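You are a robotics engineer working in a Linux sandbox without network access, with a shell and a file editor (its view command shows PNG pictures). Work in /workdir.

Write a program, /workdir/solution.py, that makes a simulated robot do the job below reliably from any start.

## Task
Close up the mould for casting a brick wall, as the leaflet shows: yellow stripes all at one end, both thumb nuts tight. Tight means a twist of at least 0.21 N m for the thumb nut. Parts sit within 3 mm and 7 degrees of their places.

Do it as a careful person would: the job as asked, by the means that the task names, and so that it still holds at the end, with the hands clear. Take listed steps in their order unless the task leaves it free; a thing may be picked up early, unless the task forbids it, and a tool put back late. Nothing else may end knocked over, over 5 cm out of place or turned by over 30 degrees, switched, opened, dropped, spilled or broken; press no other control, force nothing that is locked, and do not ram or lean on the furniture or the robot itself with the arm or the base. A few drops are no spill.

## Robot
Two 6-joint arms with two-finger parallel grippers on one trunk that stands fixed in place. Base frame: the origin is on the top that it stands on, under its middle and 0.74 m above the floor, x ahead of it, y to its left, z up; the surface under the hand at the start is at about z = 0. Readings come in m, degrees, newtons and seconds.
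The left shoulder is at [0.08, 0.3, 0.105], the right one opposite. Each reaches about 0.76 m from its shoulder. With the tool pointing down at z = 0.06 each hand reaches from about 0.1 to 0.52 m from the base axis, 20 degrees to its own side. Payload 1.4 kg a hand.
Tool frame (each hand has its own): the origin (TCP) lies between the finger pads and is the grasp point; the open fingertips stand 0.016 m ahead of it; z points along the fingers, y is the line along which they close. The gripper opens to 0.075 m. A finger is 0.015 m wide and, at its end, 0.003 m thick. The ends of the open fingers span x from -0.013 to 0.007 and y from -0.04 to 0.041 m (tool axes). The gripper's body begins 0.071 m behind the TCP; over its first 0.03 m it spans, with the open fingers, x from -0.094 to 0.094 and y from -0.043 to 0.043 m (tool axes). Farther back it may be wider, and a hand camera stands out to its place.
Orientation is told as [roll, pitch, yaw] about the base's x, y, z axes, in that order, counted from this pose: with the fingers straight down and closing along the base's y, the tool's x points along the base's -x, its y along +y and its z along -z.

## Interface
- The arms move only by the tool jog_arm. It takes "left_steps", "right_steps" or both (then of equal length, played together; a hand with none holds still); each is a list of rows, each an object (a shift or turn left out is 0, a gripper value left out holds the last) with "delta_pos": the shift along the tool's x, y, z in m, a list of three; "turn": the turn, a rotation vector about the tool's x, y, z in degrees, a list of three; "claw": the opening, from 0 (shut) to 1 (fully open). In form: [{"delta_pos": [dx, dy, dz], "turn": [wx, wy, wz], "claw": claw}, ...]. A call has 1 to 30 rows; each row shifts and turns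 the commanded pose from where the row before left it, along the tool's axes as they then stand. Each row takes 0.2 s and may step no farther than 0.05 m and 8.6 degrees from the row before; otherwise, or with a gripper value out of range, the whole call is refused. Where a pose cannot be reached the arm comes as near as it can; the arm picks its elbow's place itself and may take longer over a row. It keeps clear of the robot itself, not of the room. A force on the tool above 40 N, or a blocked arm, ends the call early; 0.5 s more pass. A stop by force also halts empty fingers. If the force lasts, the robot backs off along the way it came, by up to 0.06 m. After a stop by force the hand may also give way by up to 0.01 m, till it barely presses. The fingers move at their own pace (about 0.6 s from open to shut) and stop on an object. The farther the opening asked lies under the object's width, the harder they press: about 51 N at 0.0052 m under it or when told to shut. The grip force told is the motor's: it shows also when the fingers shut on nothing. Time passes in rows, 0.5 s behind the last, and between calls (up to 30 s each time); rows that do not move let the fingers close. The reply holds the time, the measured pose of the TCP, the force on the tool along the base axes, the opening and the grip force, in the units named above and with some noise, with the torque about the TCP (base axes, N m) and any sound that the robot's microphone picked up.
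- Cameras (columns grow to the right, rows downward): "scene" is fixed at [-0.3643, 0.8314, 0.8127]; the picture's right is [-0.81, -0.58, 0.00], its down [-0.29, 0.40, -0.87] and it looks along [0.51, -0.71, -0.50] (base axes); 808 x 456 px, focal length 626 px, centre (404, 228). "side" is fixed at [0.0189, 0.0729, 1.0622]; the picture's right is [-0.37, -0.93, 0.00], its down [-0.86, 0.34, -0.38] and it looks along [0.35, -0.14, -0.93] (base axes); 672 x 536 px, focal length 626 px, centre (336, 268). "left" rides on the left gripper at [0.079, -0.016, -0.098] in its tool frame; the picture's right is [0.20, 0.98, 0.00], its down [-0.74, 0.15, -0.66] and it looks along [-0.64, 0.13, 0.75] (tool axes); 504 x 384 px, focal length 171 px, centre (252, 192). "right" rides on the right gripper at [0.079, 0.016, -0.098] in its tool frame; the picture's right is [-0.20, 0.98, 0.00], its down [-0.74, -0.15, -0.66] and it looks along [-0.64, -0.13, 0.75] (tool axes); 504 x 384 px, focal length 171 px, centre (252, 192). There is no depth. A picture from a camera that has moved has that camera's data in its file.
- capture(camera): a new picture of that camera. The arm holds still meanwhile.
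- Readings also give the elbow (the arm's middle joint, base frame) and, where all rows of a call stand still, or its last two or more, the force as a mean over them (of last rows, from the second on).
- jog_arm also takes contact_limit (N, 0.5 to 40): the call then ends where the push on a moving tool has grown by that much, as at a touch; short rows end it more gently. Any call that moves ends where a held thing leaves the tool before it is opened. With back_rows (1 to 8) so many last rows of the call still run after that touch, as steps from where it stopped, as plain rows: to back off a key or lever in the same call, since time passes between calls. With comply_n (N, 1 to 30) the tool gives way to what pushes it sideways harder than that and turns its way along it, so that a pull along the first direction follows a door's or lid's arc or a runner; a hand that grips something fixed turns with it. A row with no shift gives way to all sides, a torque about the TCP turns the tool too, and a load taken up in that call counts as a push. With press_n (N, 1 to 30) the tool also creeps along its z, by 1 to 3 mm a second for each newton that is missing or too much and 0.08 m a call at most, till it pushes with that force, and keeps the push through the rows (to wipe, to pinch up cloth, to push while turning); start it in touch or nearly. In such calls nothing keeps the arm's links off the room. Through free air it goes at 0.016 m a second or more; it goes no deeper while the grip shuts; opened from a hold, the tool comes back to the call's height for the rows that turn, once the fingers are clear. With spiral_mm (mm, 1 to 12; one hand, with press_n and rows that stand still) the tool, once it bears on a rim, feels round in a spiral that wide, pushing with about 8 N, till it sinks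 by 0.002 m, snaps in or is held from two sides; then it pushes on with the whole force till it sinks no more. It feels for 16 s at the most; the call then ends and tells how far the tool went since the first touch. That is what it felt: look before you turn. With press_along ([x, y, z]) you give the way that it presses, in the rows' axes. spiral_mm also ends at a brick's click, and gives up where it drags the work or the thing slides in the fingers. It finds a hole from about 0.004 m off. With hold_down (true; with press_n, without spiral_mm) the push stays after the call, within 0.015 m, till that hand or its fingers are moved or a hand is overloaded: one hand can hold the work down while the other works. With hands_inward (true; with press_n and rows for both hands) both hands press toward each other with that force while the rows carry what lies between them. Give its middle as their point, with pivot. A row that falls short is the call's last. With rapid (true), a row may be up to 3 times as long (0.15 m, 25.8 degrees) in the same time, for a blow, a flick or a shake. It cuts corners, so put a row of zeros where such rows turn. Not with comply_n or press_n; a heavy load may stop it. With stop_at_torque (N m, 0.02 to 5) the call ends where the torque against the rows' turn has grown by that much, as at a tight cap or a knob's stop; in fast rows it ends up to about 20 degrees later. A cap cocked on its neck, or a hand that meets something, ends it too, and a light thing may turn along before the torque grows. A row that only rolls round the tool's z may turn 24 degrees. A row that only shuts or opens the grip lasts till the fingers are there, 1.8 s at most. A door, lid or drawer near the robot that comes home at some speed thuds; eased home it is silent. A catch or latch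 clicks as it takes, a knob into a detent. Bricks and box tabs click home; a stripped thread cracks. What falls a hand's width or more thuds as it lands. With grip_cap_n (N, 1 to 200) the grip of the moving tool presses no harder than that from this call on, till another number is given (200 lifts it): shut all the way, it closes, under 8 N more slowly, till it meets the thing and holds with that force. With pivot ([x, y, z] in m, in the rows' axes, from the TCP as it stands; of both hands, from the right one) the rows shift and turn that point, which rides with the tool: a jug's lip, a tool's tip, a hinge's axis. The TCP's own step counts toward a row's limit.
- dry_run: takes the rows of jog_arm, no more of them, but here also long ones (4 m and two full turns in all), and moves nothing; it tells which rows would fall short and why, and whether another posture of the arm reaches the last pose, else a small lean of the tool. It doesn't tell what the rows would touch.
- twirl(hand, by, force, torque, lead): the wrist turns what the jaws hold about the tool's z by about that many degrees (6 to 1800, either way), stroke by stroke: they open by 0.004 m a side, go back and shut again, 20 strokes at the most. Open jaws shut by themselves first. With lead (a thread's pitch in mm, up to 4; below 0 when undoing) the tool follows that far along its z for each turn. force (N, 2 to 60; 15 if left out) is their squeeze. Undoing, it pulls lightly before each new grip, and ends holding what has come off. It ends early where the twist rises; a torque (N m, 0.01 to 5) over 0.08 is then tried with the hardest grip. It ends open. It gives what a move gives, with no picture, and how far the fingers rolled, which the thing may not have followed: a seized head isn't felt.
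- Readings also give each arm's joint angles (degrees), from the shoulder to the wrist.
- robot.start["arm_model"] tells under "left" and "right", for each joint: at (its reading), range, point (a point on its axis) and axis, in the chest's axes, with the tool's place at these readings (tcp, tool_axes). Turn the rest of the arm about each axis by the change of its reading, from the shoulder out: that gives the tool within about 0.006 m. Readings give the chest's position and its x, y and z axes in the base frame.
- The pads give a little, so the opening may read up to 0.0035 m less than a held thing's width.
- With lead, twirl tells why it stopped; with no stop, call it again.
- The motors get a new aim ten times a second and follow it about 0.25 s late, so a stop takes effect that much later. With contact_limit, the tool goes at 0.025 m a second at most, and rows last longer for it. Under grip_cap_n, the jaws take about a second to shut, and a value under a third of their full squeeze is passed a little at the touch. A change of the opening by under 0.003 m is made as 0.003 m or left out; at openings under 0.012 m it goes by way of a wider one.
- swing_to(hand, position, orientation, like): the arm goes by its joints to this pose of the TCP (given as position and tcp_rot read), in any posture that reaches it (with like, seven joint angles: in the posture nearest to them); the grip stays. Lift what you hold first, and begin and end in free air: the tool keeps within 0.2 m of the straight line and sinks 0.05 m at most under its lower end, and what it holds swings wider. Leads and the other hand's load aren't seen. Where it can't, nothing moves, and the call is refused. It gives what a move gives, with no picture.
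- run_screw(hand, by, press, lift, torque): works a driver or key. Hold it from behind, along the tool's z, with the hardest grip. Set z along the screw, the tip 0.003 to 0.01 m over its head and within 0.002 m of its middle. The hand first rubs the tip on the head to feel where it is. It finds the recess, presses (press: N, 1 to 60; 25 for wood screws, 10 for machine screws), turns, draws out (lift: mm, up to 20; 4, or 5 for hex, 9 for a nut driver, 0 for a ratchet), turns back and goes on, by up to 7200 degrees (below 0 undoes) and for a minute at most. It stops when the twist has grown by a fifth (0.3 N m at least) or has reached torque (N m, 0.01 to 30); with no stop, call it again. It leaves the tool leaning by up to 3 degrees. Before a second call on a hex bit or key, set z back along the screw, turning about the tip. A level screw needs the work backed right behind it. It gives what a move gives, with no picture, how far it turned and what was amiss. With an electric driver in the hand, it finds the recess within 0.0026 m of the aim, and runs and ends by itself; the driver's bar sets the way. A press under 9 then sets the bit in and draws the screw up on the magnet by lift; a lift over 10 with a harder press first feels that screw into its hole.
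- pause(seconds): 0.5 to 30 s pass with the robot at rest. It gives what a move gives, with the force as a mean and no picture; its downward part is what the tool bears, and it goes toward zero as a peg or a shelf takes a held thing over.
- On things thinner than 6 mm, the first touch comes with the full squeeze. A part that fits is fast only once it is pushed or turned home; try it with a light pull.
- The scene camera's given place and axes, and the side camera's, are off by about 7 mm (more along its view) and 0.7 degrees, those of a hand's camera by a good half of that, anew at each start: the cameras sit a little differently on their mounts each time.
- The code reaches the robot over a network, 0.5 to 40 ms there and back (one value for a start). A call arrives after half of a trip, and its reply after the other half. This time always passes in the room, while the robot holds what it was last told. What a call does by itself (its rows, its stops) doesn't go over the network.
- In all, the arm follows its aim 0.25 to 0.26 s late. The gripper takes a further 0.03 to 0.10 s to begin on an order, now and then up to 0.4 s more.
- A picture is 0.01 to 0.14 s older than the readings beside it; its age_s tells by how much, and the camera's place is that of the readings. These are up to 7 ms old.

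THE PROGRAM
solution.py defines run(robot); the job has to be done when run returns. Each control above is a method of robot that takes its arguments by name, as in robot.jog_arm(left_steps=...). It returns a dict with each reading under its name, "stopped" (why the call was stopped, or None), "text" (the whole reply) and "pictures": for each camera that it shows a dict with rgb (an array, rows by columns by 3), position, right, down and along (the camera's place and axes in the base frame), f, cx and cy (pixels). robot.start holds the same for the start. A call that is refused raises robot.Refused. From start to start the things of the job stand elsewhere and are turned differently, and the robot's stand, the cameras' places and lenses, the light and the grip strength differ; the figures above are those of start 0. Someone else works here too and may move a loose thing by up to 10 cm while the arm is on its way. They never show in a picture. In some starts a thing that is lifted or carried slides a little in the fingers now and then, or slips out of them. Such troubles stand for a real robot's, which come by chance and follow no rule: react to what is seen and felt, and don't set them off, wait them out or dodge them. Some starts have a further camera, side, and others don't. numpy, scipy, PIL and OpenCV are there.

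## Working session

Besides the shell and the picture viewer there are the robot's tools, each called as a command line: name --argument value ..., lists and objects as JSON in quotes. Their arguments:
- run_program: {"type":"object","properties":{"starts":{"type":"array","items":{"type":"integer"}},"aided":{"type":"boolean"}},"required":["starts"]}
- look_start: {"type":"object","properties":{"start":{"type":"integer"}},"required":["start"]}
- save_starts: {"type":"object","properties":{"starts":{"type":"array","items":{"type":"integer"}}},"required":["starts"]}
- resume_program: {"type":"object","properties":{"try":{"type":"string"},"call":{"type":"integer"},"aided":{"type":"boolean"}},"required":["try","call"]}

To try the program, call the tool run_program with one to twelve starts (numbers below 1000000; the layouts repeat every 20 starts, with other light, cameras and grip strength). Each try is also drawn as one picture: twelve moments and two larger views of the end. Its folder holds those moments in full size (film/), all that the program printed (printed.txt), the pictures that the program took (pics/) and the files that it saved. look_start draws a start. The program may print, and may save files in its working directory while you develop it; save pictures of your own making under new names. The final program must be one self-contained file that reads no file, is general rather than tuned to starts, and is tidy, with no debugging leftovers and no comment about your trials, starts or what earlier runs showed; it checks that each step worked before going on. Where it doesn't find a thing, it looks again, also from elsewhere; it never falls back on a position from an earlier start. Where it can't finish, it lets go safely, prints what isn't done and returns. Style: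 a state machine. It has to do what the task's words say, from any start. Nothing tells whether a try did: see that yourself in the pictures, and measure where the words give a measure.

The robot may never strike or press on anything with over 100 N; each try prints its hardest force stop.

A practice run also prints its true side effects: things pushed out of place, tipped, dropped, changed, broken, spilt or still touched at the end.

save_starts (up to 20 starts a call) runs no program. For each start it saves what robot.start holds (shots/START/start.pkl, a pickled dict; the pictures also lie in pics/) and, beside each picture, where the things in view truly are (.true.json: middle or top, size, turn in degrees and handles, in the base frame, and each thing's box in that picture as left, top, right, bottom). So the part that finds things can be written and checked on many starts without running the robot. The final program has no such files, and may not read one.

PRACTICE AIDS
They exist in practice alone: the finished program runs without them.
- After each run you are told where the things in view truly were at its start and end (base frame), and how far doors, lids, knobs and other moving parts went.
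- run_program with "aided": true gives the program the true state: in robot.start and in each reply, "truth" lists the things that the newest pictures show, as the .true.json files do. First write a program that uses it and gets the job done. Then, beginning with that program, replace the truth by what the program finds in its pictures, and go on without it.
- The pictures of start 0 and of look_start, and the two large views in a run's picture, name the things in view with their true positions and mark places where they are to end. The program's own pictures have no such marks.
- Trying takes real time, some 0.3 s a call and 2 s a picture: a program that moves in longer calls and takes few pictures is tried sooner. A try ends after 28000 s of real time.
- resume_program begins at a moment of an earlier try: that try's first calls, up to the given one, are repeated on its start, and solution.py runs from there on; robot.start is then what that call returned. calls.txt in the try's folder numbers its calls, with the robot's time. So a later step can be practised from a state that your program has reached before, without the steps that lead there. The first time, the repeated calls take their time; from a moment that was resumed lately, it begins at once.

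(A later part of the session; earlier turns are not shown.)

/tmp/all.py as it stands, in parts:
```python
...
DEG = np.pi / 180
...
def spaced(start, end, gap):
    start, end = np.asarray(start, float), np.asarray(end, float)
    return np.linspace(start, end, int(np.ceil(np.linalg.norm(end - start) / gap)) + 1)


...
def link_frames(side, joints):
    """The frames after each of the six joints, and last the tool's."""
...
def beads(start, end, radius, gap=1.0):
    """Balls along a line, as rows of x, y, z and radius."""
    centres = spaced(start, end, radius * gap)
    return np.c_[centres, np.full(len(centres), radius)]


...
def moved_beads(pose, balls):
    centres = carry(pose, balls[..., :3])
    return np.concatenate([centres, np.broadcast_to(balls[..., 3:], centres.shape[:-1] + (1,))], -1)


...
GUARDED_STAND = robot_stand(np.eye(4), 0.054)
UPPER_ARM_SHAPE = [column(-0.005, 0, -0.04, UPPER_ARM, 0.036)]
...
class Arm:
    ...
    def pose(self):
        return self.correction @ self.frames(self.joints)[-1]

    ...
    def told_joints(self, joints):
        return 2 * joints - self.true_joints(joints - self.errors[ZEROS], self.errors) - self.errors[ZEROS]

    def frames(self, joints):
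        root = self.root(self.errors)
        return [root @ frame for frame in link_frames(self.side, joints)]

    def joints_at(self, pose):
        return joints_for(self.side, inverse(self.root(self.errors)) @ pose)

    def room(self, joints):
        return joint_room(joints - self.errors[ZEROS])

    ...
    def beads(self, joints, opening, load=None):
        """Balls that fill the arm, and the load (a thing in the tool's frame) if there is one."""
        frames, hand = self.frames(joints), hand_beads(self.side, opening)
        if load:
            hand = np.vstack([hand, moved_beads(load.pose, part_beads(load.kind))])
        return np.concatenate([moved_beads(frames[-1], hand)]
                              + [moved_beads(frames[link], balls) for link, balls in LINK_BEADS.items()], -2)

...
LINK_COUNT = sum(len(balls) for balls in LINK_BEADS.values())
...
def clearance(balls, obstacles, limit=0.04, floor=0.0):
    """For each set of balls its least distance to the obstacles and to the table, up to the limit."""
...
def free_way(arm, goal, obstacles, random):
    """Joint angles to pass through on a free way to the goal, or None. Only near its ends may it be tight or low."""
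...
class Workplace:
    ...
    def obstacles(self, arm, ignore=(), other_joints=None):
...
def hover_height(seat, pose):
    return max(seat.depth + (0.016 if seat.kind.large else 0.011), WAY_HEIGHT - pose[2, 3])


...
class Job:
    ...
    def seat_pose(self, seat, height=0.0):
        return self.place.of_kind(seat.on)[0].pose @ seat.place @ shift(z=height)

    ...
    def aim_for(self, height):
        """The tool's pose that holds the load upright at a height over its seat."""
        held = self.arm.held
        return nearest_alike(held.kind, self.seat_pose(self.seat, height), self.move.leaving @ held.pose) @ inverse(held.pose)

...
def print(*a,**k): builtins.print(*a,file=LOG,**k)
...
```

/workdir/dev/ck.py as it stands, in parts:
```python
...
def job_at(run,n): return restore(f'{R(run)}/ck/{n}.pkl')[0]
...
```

```bash
cd /workdir && export OMP_NUM_THREADS=1 OPENBLAS_NUM_THREADS=1; grep -E '^\[(11[0-9]|12[0-9])' runs/029_start133/log.txt | tr '\n' ' '; cat > dev/t2.py <<'EOF'
exec(open('/workdir/dev/ck.py').read())
job=job_at('029_start133',sys.argv[1]); pl=job.place; arm=job.arm
def parts(arm,j,balls,obs):
    true, told = arm.frames(j), link_frames(arm.side, arm.told_joints(j))
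    hand = moved_beads(inverse(true[-1]), balls[..., :-LINK_COUNT, :])
    return np.array([clearance(moved_beads(inverse(f[1]) @ f[-1], hand), UPPER_ARM_SHAPE, .1, -1) for f in (true, told)]+[clearance(moved_beads(told[-1], hand), GUARDED_STAND, .1, -1),clearance(balls,obs,.1)]).T*1000
goal=arm.joints_at(job.aim_for(hover_height(job.seat,job.seat_pose(job.seat))))
ends=np.array([arm.joints,goal]); print(ends/DEG, arm.room(ends)/DEG, arm.pose[:3,3]*1000,(arm.pose[:3,3]-arm.shoulder)*1000)
obs=pl.obstacles(arm); print(parts(arm,ends,arm.beads(ends,arm.width,arm.held),obs))
W=spaced(ends[0],ends[1],6*DEG); print(np.c_[parts(arm,W,arm.beads(W,arm.width,arm.held),obs),arm.frames(W)[-1][:,:3,3]*1000].round())
for i in range(3): print(free_way(arm,goal,obs,pl.random) is None)
EOF
python3 dev/t2.py $(grep -E 'carry' runs/029_start133/log.txt | sed -n 2p | tr -d '[' | cut -d' ' -f1)
```

```text
[111 312s] grip [113 316s] lift [115 318s] carry [115 318s] recover [116 332s] carry [116 332s] recover [117 342s] lay_aside [117 342s] put_down [117 342s] recover [117 342s] lay_aside [117 342s] put_down [117 342s] recover [117 342s] lay_aside [117 342s] put_down [117 342s] recover [117 342s] lower [121 378s] choose [121 378s] search [[131.97 -11.43 131.36  72.28  97.39 -32.01]
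 [ 20.32   8.65 113.89  72.61  83.74  21.81]] [15.30 14.96] [-124.58 -260.91   68.74] [-49.33 121.57 -35.36]
[[ 34.99  27.65   9.78  33.88]
 [ 83.66  91.03 100.00  18.38]]
[[  35.00   28.00   10.00   34.00 -124.00 -261.00   69.00]
 [  31.00   24.00    9.00   35.00 -117.00 -257.00   69.00]
 [  28.00   21.00   11.00   27.00 -110.00 -253.00   69.00]
 [  24.00   18.00   14.00    3.00 -103.00 -250.00   69.00]
 [  22.00   16.00   15.00  -22.00  -95.00 -247.00   69.00]
 [  20.00   15.00   10.00  -42.00  -87.00 -244.00   70.00]
 [  18.00   15.00   13.00  -42.00  -79.00 -241.00   70.00]
 [  18.00   15.00   13.00  -42.00  -71.00 -239.00   70.00]
 [  18.00   16.00   11.00  -31.00  -62.00 -237.00   70.00]
 [  19.00   18.00   15.00   -5.00  -52.00 -235.00   70.00]
 [  20.00   21.00   27.00   21.00  -42.00 -234.00   70.00]
 [  23.00   24.00   36.00   41.00  -32.00 -234.00   70.00]
 [  26.00   28.00   38.00   42.00  -21.00 -234.00   70.00]
 [  30.00   33.00   42.00   41.00  -10.00 -234.00   70.00]
 [  34.00   38.00   48.00   41.00    1.00 -235.00   70.00]
 [  39.00   44.00   54.00   28.00   13.00 -238.00   70.00]
 [  45.00   50.00   62.00   14.00   25.00 -241.00   70.00]
 [  51.00   56.00   71.00   11.00   37.00 -245.00   70.00]
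 [  57.00   63.00   81.00   12.00   49.00 -250.00   70.00]
 [  63.00   70.00   89.00    4.00   62.00 -256.00   69.00]
 [  70.00   77.00   96.00   11.00   74.00 -263.00   69.00]
 [  77.00   84.00  100.00   16.00   86.00 -272.00   69.00]
 [  84.00   91.00  100.00   18.00   98.00 -282.00   69.00]]
True
True
True
```

```bash
cd /workdir && ls && wc -l src/* && cat src/a_geometry.py src/b_shapes.py
```

```text
build.py
dev
mont.py
pics
runs
shots
solution.py
src
start0
truth.py
up.py
v
      0 src/__pycache__
    164 src/a_geometry.py
    298 src/b_shapes.py
    227 src/c_views.py
    232 src/d_arm.py
    113 src/e_planning.py
    322 src/f_finding.py
     98 src/g_grasps.py
    233 src/h_workplace.py
    169 src/i_moves.py
    566 src/j_job.py
   2422 totalwc: src/__pycache__: Is a directory
```

```bash
cd /workdir && cat src/j_job.py | head -420
```

```text
from i_moves import *


# ---------------------------------------------------------------------------
# The job as a state machine: each state does one thing and returns the next.
# ---------------------------------------------------------------------------

# How far a thing may have shifted and turned unseen.
JUST_GRIPPED = np.r_[2 * MM, 0.5 * MM, 0.01 * MM, 1e-4, 1e-4, 0.5 * DEG]
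IN_HAND = np.r_[0.4 * MM, 0.3 * MM, 0.3 * MM, 0.2 * DEG, 0.3 * DEG, 0.2 * DEG]
SLID = np.r_[0.5 * MM, 0.3 * MM, 1.5 * MM, 0.2 * DEG, 0.5 * DEG, 0.2 * DEG]
SWUNG = np.r_[2 * MM, 0.4 * MM, 2 * MM, 0.3 * DEG, 2.5 * DEG, 0.3 * DEG]
NUDGED = np.r_[MM, MM, 1e-5, 1e-4, 1e-4, 0.35 * DEG]
ON_STUD = np.r_[0.3 * MM, 0.3 * MM, 0.5 * MM, 1e-4, 1e-4, 1e-4]

SOFT_GRIP, FULL_GRIP = 18, 200
TIGHT, SNUG = 0.21, 0.3
MOST_TRIES = 22


def level_frame(tool):
    """An upright frame at the tool, with its y axis along the closing line of the fingers."""
    return flat(*tool[:2, 3], np.arctan2(-tool[0, 1], tool[1, 1]), tool[2, 3])


class Job:
    def __init__(self, robot):
        self.robot, self.place = robot, Workplace(robot)
        self.seats = leaflet_seats()
        self.seat, self.arm = self.seats[0], self.place.right
        self.move = self.stroke = self.turning = self.last_seen = None

    @property
    def stack(self):
        return self.place.of_kind(BASE) + [seat.part for seat in self.seats if seat.part]

    @property
    def loose(self):
        return [thing for thing in self.place.besides(*self.stack) if thing.kind in KINDS]

    @property
    def next_seats(self):
        """The empty seats of the leaflet's first unfinished step."""
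        empty = [seat for seat in self.seats if not seat.part]
        return [seat for seat in empty if seat.step == empty[0].step]

    def seat_pose(self, seat, height=0.0):
        return self.place.of_kind(seat.on)[0].pose @ seat.place @ shift(z=height)

    def offset(self, thing, seat=None):
        """Where a thing is in its seat's frame."""
        end = self.seat_pose(seat or self.seat)
        return step_of(inverse(end) @ nearest_alike(thing.kind, thing.pose, end))

    def fill(self, seat, part):
        """Count the part as placed if it sits in the seat."""
        offset = self.offset(part, seat)
        if norm(offset[:2]) < 2.5 * MM and -2.5 * MM < offset[2] < seat.thread + 2 * MM and norm(offset[3:]) < 5 * DEG:
            seat.part, part.askew = part, False
            part.pose = self.seat_pose(seat, offset[2] * (part.kind is NUT)) @ flat(*offset[:2], offset[5])

    def lose(self, thing):
        self.place.things, self.last_seen = self.place.besides(thing), thing.middle
        for seat in (seat for seat in self.seats if seat.part is thing):
            seat.part = None
        if thing.kind is NUT:
            self.turning = None

    def go(self, tool):
        joints = self.arm.joints_at(tool)
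        if self.arm.room(joints) < 0 or not any(self.place.travel(self.arm, joints) for _ in range(2)):
            raise Trouble(f"the {self.arm.side} arm found no free way")

    def back_away(self):
        """Draw the hand back out of what is round it, as far as the arm reaches; with a load, straight up if it can."""
        arm = self.arm
        goals = backed_off(arm.pose, np.array([[1], [0.7], [0.4]]) * BACK_OFF)
        if arm.held:
            raised = shift(z=np.array([[0.5], [1]]) * BACK_OFF) @ arm.pose
            if np.isfinite(stance_costs(arm, raised, arm.width, self.place.obstacles(arm))[0]):
                goals = raised[-1]
        goals = goals[arm.room(arm.joints_at(goals)) > 0]
        if len(goals):
            arm.slide(goals[0], 0.008)

    def see_stack(self, view, others):
        """Follow small shifts of what has been built so far."""
        firm = [thing for thing in self.stack if thing.kind is not NUT]
        nuts, before = [thing for thing in self.stack if thing.kind is NUT], firm[0].pose
        found, expected = fit([view], firm, others + nuts, before, NUDGED)
        for nut in nuts:
            nut.pose = firm[0].pose @ inverse(before) @ nut.pose
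        if expected > 60 and found < 0.5:
            self.place.mould_lost = True
            note(view, "lost", firm, f"{found:.2f}", expected, truth(self, firm[0]))  # dbg
            raise Trouble("the mould is not where it was")
        self.seen = found  # dbg

    def check_round(self, views):
        """Take a closer look at each part that could have moved and that the pictures do not show in its place."""
        place = self.place
        plugged = [seat.part for seat in self.seats if seat.part and seat.plugged]
        for thing in place.review(views, self.loose + plugged):
            self.lose(thing)
            if place.confirm(thing):
                place.things.append(thing)

    def note_seated(self):
        for seat in self.next_seats:
            for part in self.loose:
                if part.kind is seat.kind and not seat.part and self.place.of_kind(BASE):
                    self.fill(seat, part)

    # Deciding what to do.

    def choose(self):
        """Go on with the first thing on the leaflet that is not done."""
        place = self.place
        self.note_seated()
        if self.turning is None and all(seat.part for seat in self.seats if seat.kind is NUT):
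            one, other = (seat for seat in self.seats if seat.kind is NUT)
            self.turning = [(one, self.run_down), (other, self.run_down),
                            (other, self.snug), (one, self.snug), (other, self.tighten)]
        self.seat = self.turning[0][0] if self.turning else [*self.next_seats, self.seat][0]
        self.seat.tries += 1
        if self.seat.tries > MOST_TRIES:
            return self.park
        if not place.things:
            return self.calibrate
        wanted = {seat.kind for seat in self.next_seats}
        if BASE in place.missing() or place.missing() and self.last_seen is not None:
            return self.search
        if self.turning:
            return self.reach_nut
        if not wanted:
            return self.inspect
        return self.plan if wanted & {part.kind for part in self.loose} else self.search

    def plan(self):
        """Decide on the next part, and on how to bring it."""
        place = self.place
        for seat in self.next_seats:
            end = self.seat_pose(seat)
            for part in sorted(self.loose, key=lambda part: norm(part.middle - place.right.shoulder)):
                if part.kind is seat.kind:
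                    self.move = Planner(place, part, 0.5 * max(seat.tries - 4, 0)).plan(end, hover_height(seat, end))
                    print("==", seat.kind.name, self.move.arm.side, round(self.move.cost, 1), "lean", round(180 - tilt_of(self.move.grasp.pose) / DEG), "" if self.move.spot is None else "relay")  # dbg
                    if np.isfinite(self.move.cost):
                        self.seat, self.arm = seat, self.move.arm
                        return self.approach
        self.lose(next(part for part in self.loose if part.kind in [seat.kind for seat in self.next_seats]))
        raise Trouble(f"no hand can bring the {self.seat.kind.name}")

    # Finding out where things are.

    def calibrate(self):
        place = self.place
        if place.right.mat_colour is None:
            place.find_mat()
        for arm, count in ((place.right, 16), (place.left, 11)):
            if not arm.calibrated:
                self.arm = arm
                place.calibrate(arm, count)
            if not place.right.calibrated:
                raise Trouble("the grid on the mat could not be made out")
        self.arm = place.right
        return self.identify

    def identify(self):
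        place = self.place
        views, place.views = [view for view in place.views if view.arm.calibrated], []
        place.things += find_leaflet(views)
        for kind in SEARCH_ORDER:
            place.identify(kind, views)
        place.things += [Thing(RESTS, shift(z=-PLATE.rest) @ plate.pose) for plate in place.of_kind(PLATE)]
        print("missing", [kind.name for kind in place.missing()])  # dbg
        return self.search if place.missing() else self.choose

    def search(self):
        """Look for what is missing: in its seat, round where it was last seen, then all over the table."""
        place, spot, ruled_out = self.place, self.last_seen, []
        rounds = [(arm, 10, WORK_SPAN) for arm in place.arms_for(place.right.shoulder)]
        if spot is not None:
            arm = place.arms_for(spot)[0]
            rounds[:0] = [(arm, count, span_round(spot, reach)) for count, reach in ((5, 0.12), (7, 0.24))]
            for seat in (seat for seat in self.next_seats if seat.kind in place.missing() and place.of_kind(BASE)):
                guess = Thing(seat.kind, self.seat_pose(seat, seat.thread))
                if norm((guess.middle - spot)[:2]) < 0.02 and place.confirm(guess):
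                    place.things.append(guess)
        for arm, count, span in rounds:
            if place.missing():
                views = place.survey(arm, count, span)
                self.check_round(views)
                for kind in sorted(place.missing(), key=lambda kind: kind is not self.seat.kind):
                    place.recover(kind, views, span, ruled_out)
                print("  searched", span.ravel() * 1000, [kind.name for kind in place.missing()])  # dbg
        self.last_seen = None
        if {BASE, self.seat.kind} & set(place.missing()):
            raise Trouble(f"the {place.missing()[0].name} was not found")
        return self.choose

    def find_mould(self):
        """Find the mould again by its uppermost large part, and move all that sits on it along."""
        place, stack = self.place, self.stack
        top = [thing for thing in stack if thing.kind.large][-1]
        others, span = place.besides(*stack), span_round(top.middle, 0.2)
        views = place.survey(self.arm, 8, span)
        trials = []
        for pose in [top.pose] + [lead.pose for lead, _ in find(views, top.kind, others, 3, span, top.pose[2, 3])]:
            group = [Thing(thing.kind, pose @ inverse(top.pose) @ thing.pose) for thing in stack]
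            trials.append((fit(nearest_views(views, pose[:3, 3], others, 5), group, others, pose, ON_TABLE)[0], group))
        found, group = max(trials, key=lambda trial: trial[0])
        print("  mould", [round(trial[0], 2) for trial in trials], truth(self, group[0]))  # dbg
        if found < 0.55:
            raise Trouble("the mould was not found")
        for thing, moved in zip(stack, group):
            thing.pose = moved.pose
        place.mould_lost = False
        return self.lay_aside if self.arm.held else self.choose

    # Taking a part.

    def approach(self):
        """Bring the open hand over the part, and see that it and its neighbours are still there."""
        place, move, arm, part = self.place, self.move, self.arm, self.move.part
        place.rest(place.other(arm))
        arm.set_fingers(move.grasp.opening(move.gap))
        self.go(backed_off(move.taking))
        view, before, first_try = place.look(arm), part.pose, self.seat.tries < 3
        found, _ = slide_to_edges([view], part, place.besides(part))
        note(view, "approach", [part], f"{found:.2f} {merit(evidence([view], part, place.besides(part)))[0]:.2f}", (part.pose - before)[:3, 3] * 1000, truth(self, part))  # dbg
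        near = [thing for thing in self.loose if norm(thing.middle - part.middle) < 0.12 + thing.kind.radius]
        gone = place.review([view], [thing for thing in near if thing is not part and first_try])
        if found < (0.7 if part.kind.large else 0.45) * (1 if first_try else 0.75):
            gone.append(part)
        for thing in gone:
            self.lose(thing)
        if gone:
            raise Trouble(f"the {gone[-1].kind.name} is not where it was")
        move.taking = part.pose @ inverse(before) @ move.taking
        return self.grip

    def grip(self):
        move, arm, part = self.move, self.arm, self.move.part
        miss = np.inf
        for _ in range(3):
            touched = arm.slide(move.taking, 0.006, contact_limit=12)
            before, miss = miss, norm((arm.pose - move.taking)[:3, 3])
            if miss < 2.5 * MM or touched and before - miss < 3 * MM:
                break
        print("  at grasp", step_of(inverse(move.taking) @ arm.pose) * MD, arm.force)  # dbg
        if miss < 4.5 * MM:
            arm.set_fingers(0, grip_cap_n=SOFT_GRIP if part.kind.soft else FULL_GRIP)
        if miss >= 4.5 * MM or not -4.5 * MM < arm.width - move.grasp.width < 2 * MM:
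            self.lose(part)
            arm.set_fingers(move.grasp.opening(move.gap))
            raise Trouble(f"the fingers missed the {part.kind.name}")
        return self.lift

    def lift(self):
        """See how the part sits between the pads, which have centred it and turned it square; then raise it."""
        place, grasp, arm, part = self.place, self.move.grasp, self.arm, self.move.part
        view = place.look(arm)
        before = part.middle  # dbg
        planned = nearest_alike(part.kind, part.pose, arm.pose @ inverse(grasp.pose)) @ grasp.pose
        slip = motion(step_of(inverse(arm.pose) @ planned) * [1, 0, 1, 0, 1, 0])
        squash = np.diag([1, min((arm.width + 0.3 * MM) / grasp.width, 1) if part.kind.soft else 1, 1, 1])
        load = Thing(part.kind, arm.pose @ slip @ inverse(grasp.pose) @ squash)
        place.things.remove(part)
        found, _ = fit([view], [load], place.things, level_frame(arm.pose), SWUNG if part.askew else JUST_GRIPPED)
        gripped = inverse(arm.pose) @ load.pose @ inverse(squash)
        arm.held = Hold(part.kind, gripped, gripped, squash, arm.width)
        note(view, "grip", [load], f"{found:.2f} w{arm.width * 1000:.1f}", (load.middle - before) * 1000, arm.held.pose[:3, 3] * 1000)  # dbg
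        self.back_away()
        return self.carry if self.move.spot is None else self.put_down

    # Bringing it to its seat.

    def aim_for(self, height):
        """The tool's pose that holds the load upright at a height over its seat."""
        held = self.arm.held
        return nearest_alike(held.kind, self.seat_pose(self.seat, height), self.move.leaving @ held.pose) @ inverse(held.pose)

    def see_load(self, view):
        """See how the load sits in the hand; it may have slid down between the pads, and a long one may have swung."""
        arm, held, others = self.arm, self.arm.held, self.place.things
        start, frame, large = arm.pose @ held.gripped, level_frame(arm.pose), held.kind.large
        load = Thing(held.kind, start @ held.squash)
        found, expected = fit([view], [load], others, arm.pose, IN_HAND)
        needed = max(0.7, found + 0.18)
        for drop, pitch in itertools.product((3, 5.5, 8), (-8, -4, 0, 4, 8) if large else (0,)):
            if needed < 0.97:
                change = frame @ shift(z=-drop * MM) @ turn(1, pitch * DEG) @ inverse(frame)
                trial = Thing(held.kind, change @ start @ held.squash)
                share, shown = fit([view], [trial], others, frame, SWUNG if large else SLID, (4,) * large + FIT_SCALES)
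                share *= np.sqrt(min(shown / (expected + 1e-6), 1))
                if share > needed:
                    print("  slid", round(found, 2), round(share, 2), (trial.middle - load.middle) * 1000)  # dbg
                    load, needed = trial, share
                    found = share  # dbg
                    held.gripped = inverse(arm.pose) @ load.pose @ inverse(held.squash)
        held.pose = inverse(arm.pose) @ load.pose @ inverse(held.squash)
        self.found = found  # dbg

    def sight(self):
        """Look at the load over its seat."""
        view = self.place.look(self.arm)
        arm, before = self.arm, self.stack[0].pose  # dbg
        self.see_load(view)
        self.see_stack(view, [self.arm.load])
        seen, found = self.seen, self.found  # dbg
        change = step_of(arm.held.pose @ inverse(arm.held.gripped))  # dbg
        note(view, "sight", [arm.load, *self.stack], f"{seen:.2f} {found:.2f}", (self.stack[0].pose - before)[:2, 3] * 1000, change * MD, self.offset(arm.load) * MD, truth(self, arm.load))  # dbg

    def carry(self):
        self.go(self.aim_for(hover_height(self.seat, self.seat_pose(self.seat))))
        return self.align

    def align(self):
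        arm, seat = self.arm, self.seat
        self.sight()
        for _ in range(2):
            arm.slide(self.aim_for(seat.depth + 3 * MM), 0.004)
            self.sight()
            offset = self.offset(arm.load)
            if norm(offset[:2]) + abs(offset[5]) * seat.kind.size[0] / 2 < 0.7 * MM:
                break
        return self.engage

    def engage(self):
        """Lower the load into the mouth of its guide, feeling for it if it bears on the rim."""
        arm, mouth = self.arm, self.seat.depth - 1.5 * MM
        arm.slide(self.aim_for(self.seat.depth - 4 * MM), 0.002, pressing=True)
        print("  first", self.offset(arm.load) * MD, arm.force)  # dbg
        before = self.offset(arm.load)[2]
        if before > mouth:
            ending = arm.play([arm.aim] * 3, press_n=5, spiral_mm=4, press_along=(-arm.pose[2, :3]).tolist())
            print("  spiral", self.offset(arm.load) * MD, arm.force)  # dbg
            if self.offset(arm.load)[2] > max(mouth, before - 3 * MM, 9 * MM * ("sank" in (ending or ""))):
                self.sight()  # dbg
                raise Trouble(f"the {self.seat.kind.name} did not go in")
        return self.sink

    def sink(self):
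        arm, seat = self.arm, self.seat
        for _ in range(9):
            before = self.offset(arm.load)[2]
            if before < seat.thread + 0.5 * MM:
                break
            arm.slide(self.aim_for(max(before - 6 * MM, seat.thread - 1.5 * MM)), 0.002, pressing=True)
            print("  down", self.offset(arm.load) * MD, arm.force)  # dbg
            if before - self.offset(arm.load)[2] < 1.5 * MM:
                break
        self.sight()  # dbg
        if seat.kind.large and self.offset(arm.load)[2] > 6 * MM:
            raise Trouble(f"the {seat.kind.name} has jammed")
        return self.release

    def let_go(self, pose):
        arm, part = self.arm, self.move.part
        arm.slide(arm.pose)
        arm.held, part.pose, part.askew = None, pose, False
        self.place.things.append(part)
        arm.set_fingers(self.move.grasp.opening(LEAVING_GAP))
        self.back_away()

    def release(self):
        """Let go and see that the part sits in its place."""
        arm, part, seat = self.arm, self.move.part, self.seat
        went_home = self.offset(arm.load)[2] < seat.thread + 2 * MM
        self.let_go(nearest_alike(seat.kind, self.seat_pose(seat, seat.thread), arm.load.pose))
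        self.lose(part)
        view = self.place.look(arm)
        self.see_stack(view, [part])
        part.pose = nearest_alike(seat.kind, self.seat_pose(seat, seat.thread), part.pose)
        found, _ = fit([view], [part], self.stack, part.pose, NUDGED)
        note(view, "released", [part, *self.stack], f"{found:.2f}", self.offset(part) * MD, truth(self, part))  # dbg
        if went_home and found > 0.4:
            self.fill(seat, part)
        if not seat.part:
            raise Trouble(f"the {seat.kind.name} may not sit in its place")
        self.place.things.append(part)
        self.last_seen = None
        return self.choose

    def lay_aside(self):
        Planner(self.place, self.move.part).lay_aside(self.move)
        return self.put_down

    def put_down(self):
        """Set the load down on the table, to take it afresh."""
        arm, move = self.arm, self.move
        rest = nearest_alike(move.part.kind, move.spot, move.leaving @ arm.held.pose)
        self.go(backed_off(rest @ inverse(arm.held.pose)))
        self.see_load(self.place.look(arm))
        arm.slide(shift(z=8 * MM) @ rest @ inverse(arm.held.pose), 0.004)
        arm.slide(shift(z=-1.5 * MM) @ rest @ inverse(arm.held.pose), 0.003, contact_limit=10)
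        self.let_go(shift(*(arm.load.pose - rest)[:2, 3]) @ rest)
        return self.choose

    def lower(self):
        """Lower the load onto whatever lies under it, and let go."""
        arm = self.arm
        arm.slide(shift(z=-arm.load.foot[2]) @ arm.pose, 0.005, contact_limit=10)
        self.let_go(arm.load.pose)
        self.lose(self.move.part)
        return self.choose

    # Turning the thumb nuts.

    def see_nut(self):
        """How far the nut is above its seat."""
        seat, nut = self.seat, self.seat.part
        view = self.place.look(self.arm)
        self.see_stack(view, [])
        seen = self.seen  # dbg
        trials = []
        for height in (self.offset(nut)[2], *spaced(0, THREAD, 2 * MM)):
            trial = Thing(NUT, self.seat_pose(seat, height))
            trials.append((fit([view], [trial], self.place.besides(nut), trial.pose, ON_STUD)[0], trial.pose))
```

```bash
cd /workdir && sed -n 420,600p src/j_job.py; cat src/i_moves.py
```

```text
            trials.append((fit([view], [trial], self.place.besides(nut), trial.pose, ON_STUD)[0], trial.pose))
            if trials[0][0] > 0.7:
                break
        found, nut.pose = max(trials, key=lambda trial: trial[0])
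        note(view, "nut", [nut, *self.stack], f"{seen:.2f} {found:.2f}", self.offset(nut)[:3] * 1000, truth(self, nut))  # dbg
        if found < 0.45:
            self.lose(nut)
            raise Trouble("the thumb nut is not on its stud")
        return self.offset(nut)[2]

    def hand_at_nut(self, angle):
        return self.seat.part.pose @ turn(2, -angle) @ self.stroke.start

    def reach_nut(self):
        place, nut = self.place, self.seat.part
        nut.pose = self.seat_pose(self.seat, self.offset(nut)[2])
        self.stroke = longest_stroke(place, nut)
        if not self.stroke:
            raise Trouble("no hand can turn the thumb nut")
        self.arm = arm = self.stroke.arm
        print("==", self.turning[0][1].__name__, arm.side, round(self.stroke.sweep / DEG), "lean", round(180 - tilt_of(self.stroke.start) / DEG))  # dbg
        place.rest(place.other(arm))
        arm.set_fingers(NUT_OPENING)
        self.go(backed_off(self.hand_at_nut(0)))
        self.see_nut()
        arm.slide(self.hand_at_nut(0), 0.008)
        return self.turning[0][1]

    def grip_nut(self):
        arm = self.arm
        arm.slide(self.hand_at_nut(0), 0.005)
        arm.set_fingers(0, grip_cap_n=FULL_GRIP)
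        if not 0.025 < arm.width < 0.032:
            raise Trouble("the fingers missed the thumb nut")

    def end_stroke(self, angle):
        """Open the fingers after a stroke of up to this angle, and return how far it went."""
        arm, nut = self.arm, self.seat.part
        turned = wrap(yaw_of(self.hand_at_nut(angle / 2)) - yaw_of(arm.pose)) + angle / 2
        print("  turn", round(angle / DEG), round(turned / DEG), (arm.pose - self.hand_at_nut(turned))[:3, 3] * 1000, arm.force)  # dbg
        arm.slide(arm.pose)
        arm.set_fingers(NUT_OPENING)
        nut.pose = shift(z=-PITCH * turned / (2 * np.pi)) @ nut.pose
        return turned

    def turn_nut(self, angle, pace):
        """One stroke and the way back. True if the nut's resistance ended it."""
        arm = self.arm
        self.grip_nut()
        angles = angle * eased(int(angle / pace) + 2)
        poses = shift(z=-PITCH * angles / (2 * np.pi)) @ self.hand_at_nut(angles)
        stopped = arm.play(arm.told_pose(poses), rapid=bool(pace > 8 * DEG), stop_at_torque=SNUG)
        turned = self.end_stroke(angle)
        arm.play(arm.told_pose(self.hand_at_nut(turned * (1 - eased(int(abs(turned) / (20 * DEG)) + 2)))), rapid=True)
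        return bool(stopped)

    def run_down(self):
        """Screw the nut down to just over its collar, so that it does not tip the plate."""
        for _ in range(int(3 * THREAD / PITCH * np.pi / self.stroke.sweep) + 3):
            height = self.see_nut()
            angle = min((height - 0.3 * MM) / PITCH * 2 * np.pi, self.stroke.sweep)
            if angle < 60 * DEG or self.turn_nut(angle, 14 * DEG) and height < 2 * MM:
                return self.leave_nut
        raise Trouble("the thumb nut does not go down")

    def snug(self):
        for _ in range(int(4 * np.pi / self.stroke.sweep) + 2):
            height = self.see_nut()
            if self.turn_nut(self.stroke.sweep, 5 * DEG) and height < 2.5 * MM:
                return self.tighten
        raise Trouble("the thumb nut does not come to bear")

    def tighten(self):
        """Wind the nut on in small steps, measuring the twist at rest, till it is well over what counts as tight."""
        arm, twist = self.arm, 0
        self.turning[0] = self.seat, self.snug
        self.see_nut()
        self.grip_nut()
        log = []  # dbg
        for angle in np.arange(2.5 * DEG, min(self.stroke.sweep, 75 * DEG), 2.5 * DEG):
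            stopped = arm.play([arm.told_pose(self.hand_at_nut(angle))] * 2, pressing=True)
            twist = max(twist, arm.torque[2])
            log.append("%.2f" % arm.torque[2])  # dbg
            if stopped or twist > 2.3 * TIGHT or norm((arm.pose - self.hand_at_nut(angle))[:2, 3]) > 5 * MM:
                break
        print("  prove", *log)  # dbg
        self.end_stroke(angle)
        if twist < 1.7 * TIGHT:
            raise Trouble("the thumb nut is not tight yet")
        return self.leave_nut

    def leave_nut(self):
        self.back_away()
        self.turning.pop(0)
        return self.choose

    # Ending, and going on after a trouble.

    def inspect(self):
        """Look the finished mould over; a part that has come out is fetched again."""
        self.check_round(self.place.close_views(self.place.of_kind(PLATE)[0], 3, 0.07))
        self.note_seated()
        return self.choose if self.next_seats else self.park

    def park(self):
        for arm in self.place.arms:
            self.place.rest(arm)
        return self.report

    def report(self):
        undone = [f"step {seat.step}, {seat.kind.name} not placed" for seat in self.seats if not seat.part]
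        if self.turning != []:
            undone.append("thumb nuts not tight")
        print("Not done: " + "; ".join(undone) + "." if undone else "The mould is closed up and both thumb nuts are tight.")

    def recover(self):
        """Get the hand clear. A load is tried once more, then laid down to be taken afresh."""
        arm, move = self.arm, self.move
        if not arm.held and arm.claw == 0:
            arm.set_fingers(arm.width + 0.014)
        self.back_away()
        if self.place.mould_lost and self.seat.tries < MOST_TRIES:
            return self.find_mould
        if not arm.held:
            return self.choose
        move.failures += 1
        if move.failures == 1 and move.spot is None:
            return self.carry
        return self.lay_aside if move.failures < 5 else self.lower

    def work(self, state):
        while state:
            checkpoint(self, state)  # dbg
            try:
                state = state()
            except (Trouble, self.robot.Refused) as trouble:
                print(f"Trouble: {trouble}.")
                if isinstance(trouble, Dropped):
                    self.lose(self.arm.load)
                    self.arm.held = None
                self.seat.tries += 1
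                state = self.recover if self.seat.tries < MOST_TRIES + 8 else self.report


def run(robot):
    job = Job(robot)
    job.work(job.calibrate)
from h_workplace import *


# ---------------------------------------------------------------------------
# The steps of the leaflet, and planning one pick and place.
# ---------------------------------------------------------------------------

THREAD, PITCH = 7 * MM, 1.25 * MM


@dataclass(eq=False)
class Seat:
    """Where a part belongs on another, and how deep it sinks after meeting what guides it."""
    step: int
    kind: Kind
    on: Kind
    place: np.ndarray
    depth: float
    part: Thing = None
    tries: int = 0

    @property
    def thread(self):
        """How much of that depth has to be screwed."""
        return THREAD if self.kind is NUT else 0.0

    @property
    def plugged(self):
        """Whether its part is merely stuck into a hole, from where a knock can take it."""
        return self.on is not BASE and not self.kind.large


def leaflet_seats():
    rows = [(2, LOWER, BASE, (0, 0, 9), 3),
            (3, WINDOW, LOWER, (*WINDOWS[0], 5), 7), (3, VENT, LOWER, (*VENT_HOLE, 5), 7),
            (3, WINDOW, LOWER, (*WINDOWS[1], 5), 7), (3, DOOR, LOWER, (*DOORWAY, 5), 7),
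            (4, UPPER, LOWER, (0, 0, 18), 12),
            (5, PLATE, BASE, (0, 0, 43), 37),
            *[(6, COLLAR, BASE, (x, 0, 53), 27) for x in STUDS],
            *[(7, NUT, BASE, (x, 0, 63), 17) for x in STUDS],
            *[(8, RISER, PLATE, (*at, 0.5), 9.5) for at in AIR_HOLES], (8, CUP, PLATE, (*GATE, 0.3), 9.7)]
    return [Seat(step, kind, on, shift(*np.array(at) * MM), depth * MM) for step, kind, on, at, depth in rows]


@dataclass
class Move:
    """Which arm takes which part in which grasp, and where it puts it."""
    cost: float
    arm: Arm
    part: Thing
    grasp: Grasp
    taking: np.ndarray
    leaving: np.ndarray
    spot: np.ndarray = None
    gap: float = TAKING_GAP
    failures: int = 0


def nearest_alike(kind, pose, wanted):
    """Of the poses in which the thing looks as it does in this one, the one least turned from the wanted one."""
    if kind.two_ended and pose[:3, 2] @ wanted[:3, 2] < 0:
        pose = end_over_end(kind, pose)
    relative = inverse(pose) @ wanted
    yaw = np.arctan2(relative[1, 0] - relative[0, 1], relative[0, 0] + relative[1, 1])
    return pose @ turn(2, yaw - wrap(yaw, kind.period) if kind.period else yaw)


def hover_height(seat, pose):
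    return max(seat.depth + (0.016 if seat.kind.large else 0.011), WAY_HEIGHT - pose[2, 3])


class Planner:
    """Plans how to bring one part to a pose: in one grasp, or by way of a free spot on the table.

    With some whim it prefers other grasps than last time.
    """

    def __init__(self, place, part, whim=0.0):
        self.place, self.part, self.grasps = place, part, grasps_of(part.kind)
        self.obstacles = {arm: place.obstacles(arm, [part], place.rest_joints(place.other(arm)))
                          for arm in place.arms_for(part.middle)}
        for grasp in self.grasps:
            grasp.cost += whim * place.random.random()

    def stances(self, pose, gap=TAKING_GAP, **more):
        return {arm: best_stances(arm, self.grasps, Thing(self.part.kind, pose), obstacles, gap, **more)
                for arm, obstacles in self.obstacles.items()}

    def link(self, taking, leaving):
        moves = []
        for arm in self.obstacles:
            costs = taking[arm][0] + leaving[arm][0] + [grasp.cost for grasp in self.grasps]
            best = costs.argmin()
            moves.append(Move(costs[best] + 0.3 * (arm is self.place.left), arm, self.part, self.grasps[best],
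                              taking[arm][1][best], leaving[arm][1][best]))
        return min(moves, key=lambda move: move.cost)

    def free_poses(self, count):
        """Poses for the part to rest in on the table, the roomiest and handiest first."""
        kind, random = self.part.kind, self.place.random
        ways = np.array([way for way in ways_to_lie(kind) if way[2, 2] > min(self.part.pose[2, 2], 0.9) - 0.5])
        spots = random.uniform(*WORK_SPAN + [[0.05], [-0.05]], (3000, 2))
        poses = flat(*spots.T, random.uniform(-np.pi, np.pi, len(spots))) @ random.choice(ways, len(spots))
        balls, obstacles = part_beads(kind), self.obstacles[self.place.right]
        room = in_batches(lambda some: clearance(moved_beads(some, balls), obstacles, 0.04, -1), poses)
        reach = np.array([norm(poses[:, :3, 3] - arm.shoulder) for arm in self.place.arms])
        unhandy = np.maximum(np.abs(reach - 0.32) - 0.08, 0)
        unhandy = unhandy.sum(0) if norm(self.part.middle - self.place.right.shoulder) > 0.45 else unhandy[1]
        order = np.argsort(unhandy - 2 * room + 0.05 * random.random(len(room)))
        return poses[order[room[order] > 0.012][:count]]

    def plan(self, end, rise):
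        """The move to make first, with the cost of the whole plan."""
        choices = []
        for extra, gap, shallow in ((0, TAKING_GAP, False), (2, LEAVING_GAP, False), (4, LEAVING_GAP, True)):
            taking = self.stances(self.part.pose, gap, shallow=shallow)
            choices.append((extra + min(costs.min() for costs, _ in taking.values()), gap, taking))
            if choices[-1][0] < 5:
                break
        least, gap, taking = min(choices, key=lambda choice: choice[0])
        leaving = self.stances(end, LEAVING_GAP, rise=rise)
        best = self.link(taking, leaving)
        for tried, pose in enumerate(self.free_poses(40 if np.isfinite(least) else 0)):
            if best.cost < 7 + 0.3 * tried:
                break
            there = self.stances(pose)
            first = self.link(taking, there)
            first.cost += self.link(there, leaving).cost + 3
            first.spot = pose
            best = min(best, first, key=lambda move: move.cost)
        best.gap = gap
        return best

    def lay_aside(self, move):
        """Change the move so that it ends on a free spot on the table."""
        for pose in self.free_poses(80):
            costs, tools = best_stances(move.arm, [move.grasp], Thing(self.part.kind, pose), self.obstacles[move.arm], TAKING_GAP)
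            if costs[0] < 4:
                move.spot, move.leaving = pose, tools[0]
                return
        raise Trouble(f"there is no room to lay the {self.part.kind.name} aside")


NUT_OPENING = 0.046


@dataclass
class Stroke:
    """How a hand turns a nut: its pose in the nut's frame at the start, and how far it can turn from there."""
    arm: Arm
    start: np.ndarray
    sweep: float


def longest_stroke(place, nut):
    """The stroke that turns a nut farthest with an upright hand, or None."""
    gap, best, stroke = 5 * DEG, 0, None
    turns = turn(2, -np.arange(0, 4 * np.pi, gap))
    for arm in place.arms_for(nut.middle):
        obstacles = place.obstacles(arm, [nut], place.rest_joints(place.other(arm)))
        for grasp in (grasp for grasp in grasps_of(NUT) if grasp.cost < 2):
            hands = turns @ grasp.pose
            able = stance_costs(arm, np.array([nut.pose @ hands, backed_off(nut.pose @ hands)]), NUT_OPENING, obstacles) < 2.5
            edges = np.flatnonzero(np.diff(np.r_[0, able, 0])).reshape(-1, 2)
            for first, after in edges:
                sweep = min((after - first - 1) * gap, 230 * DEG)
                if sweep / (1 + 3 * grasp.cost) > best:
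                    best, stroke = sweep / (1 + 3 * grasp.cost), Stroke(arm, hands[first], sweep)
    return stroke
```

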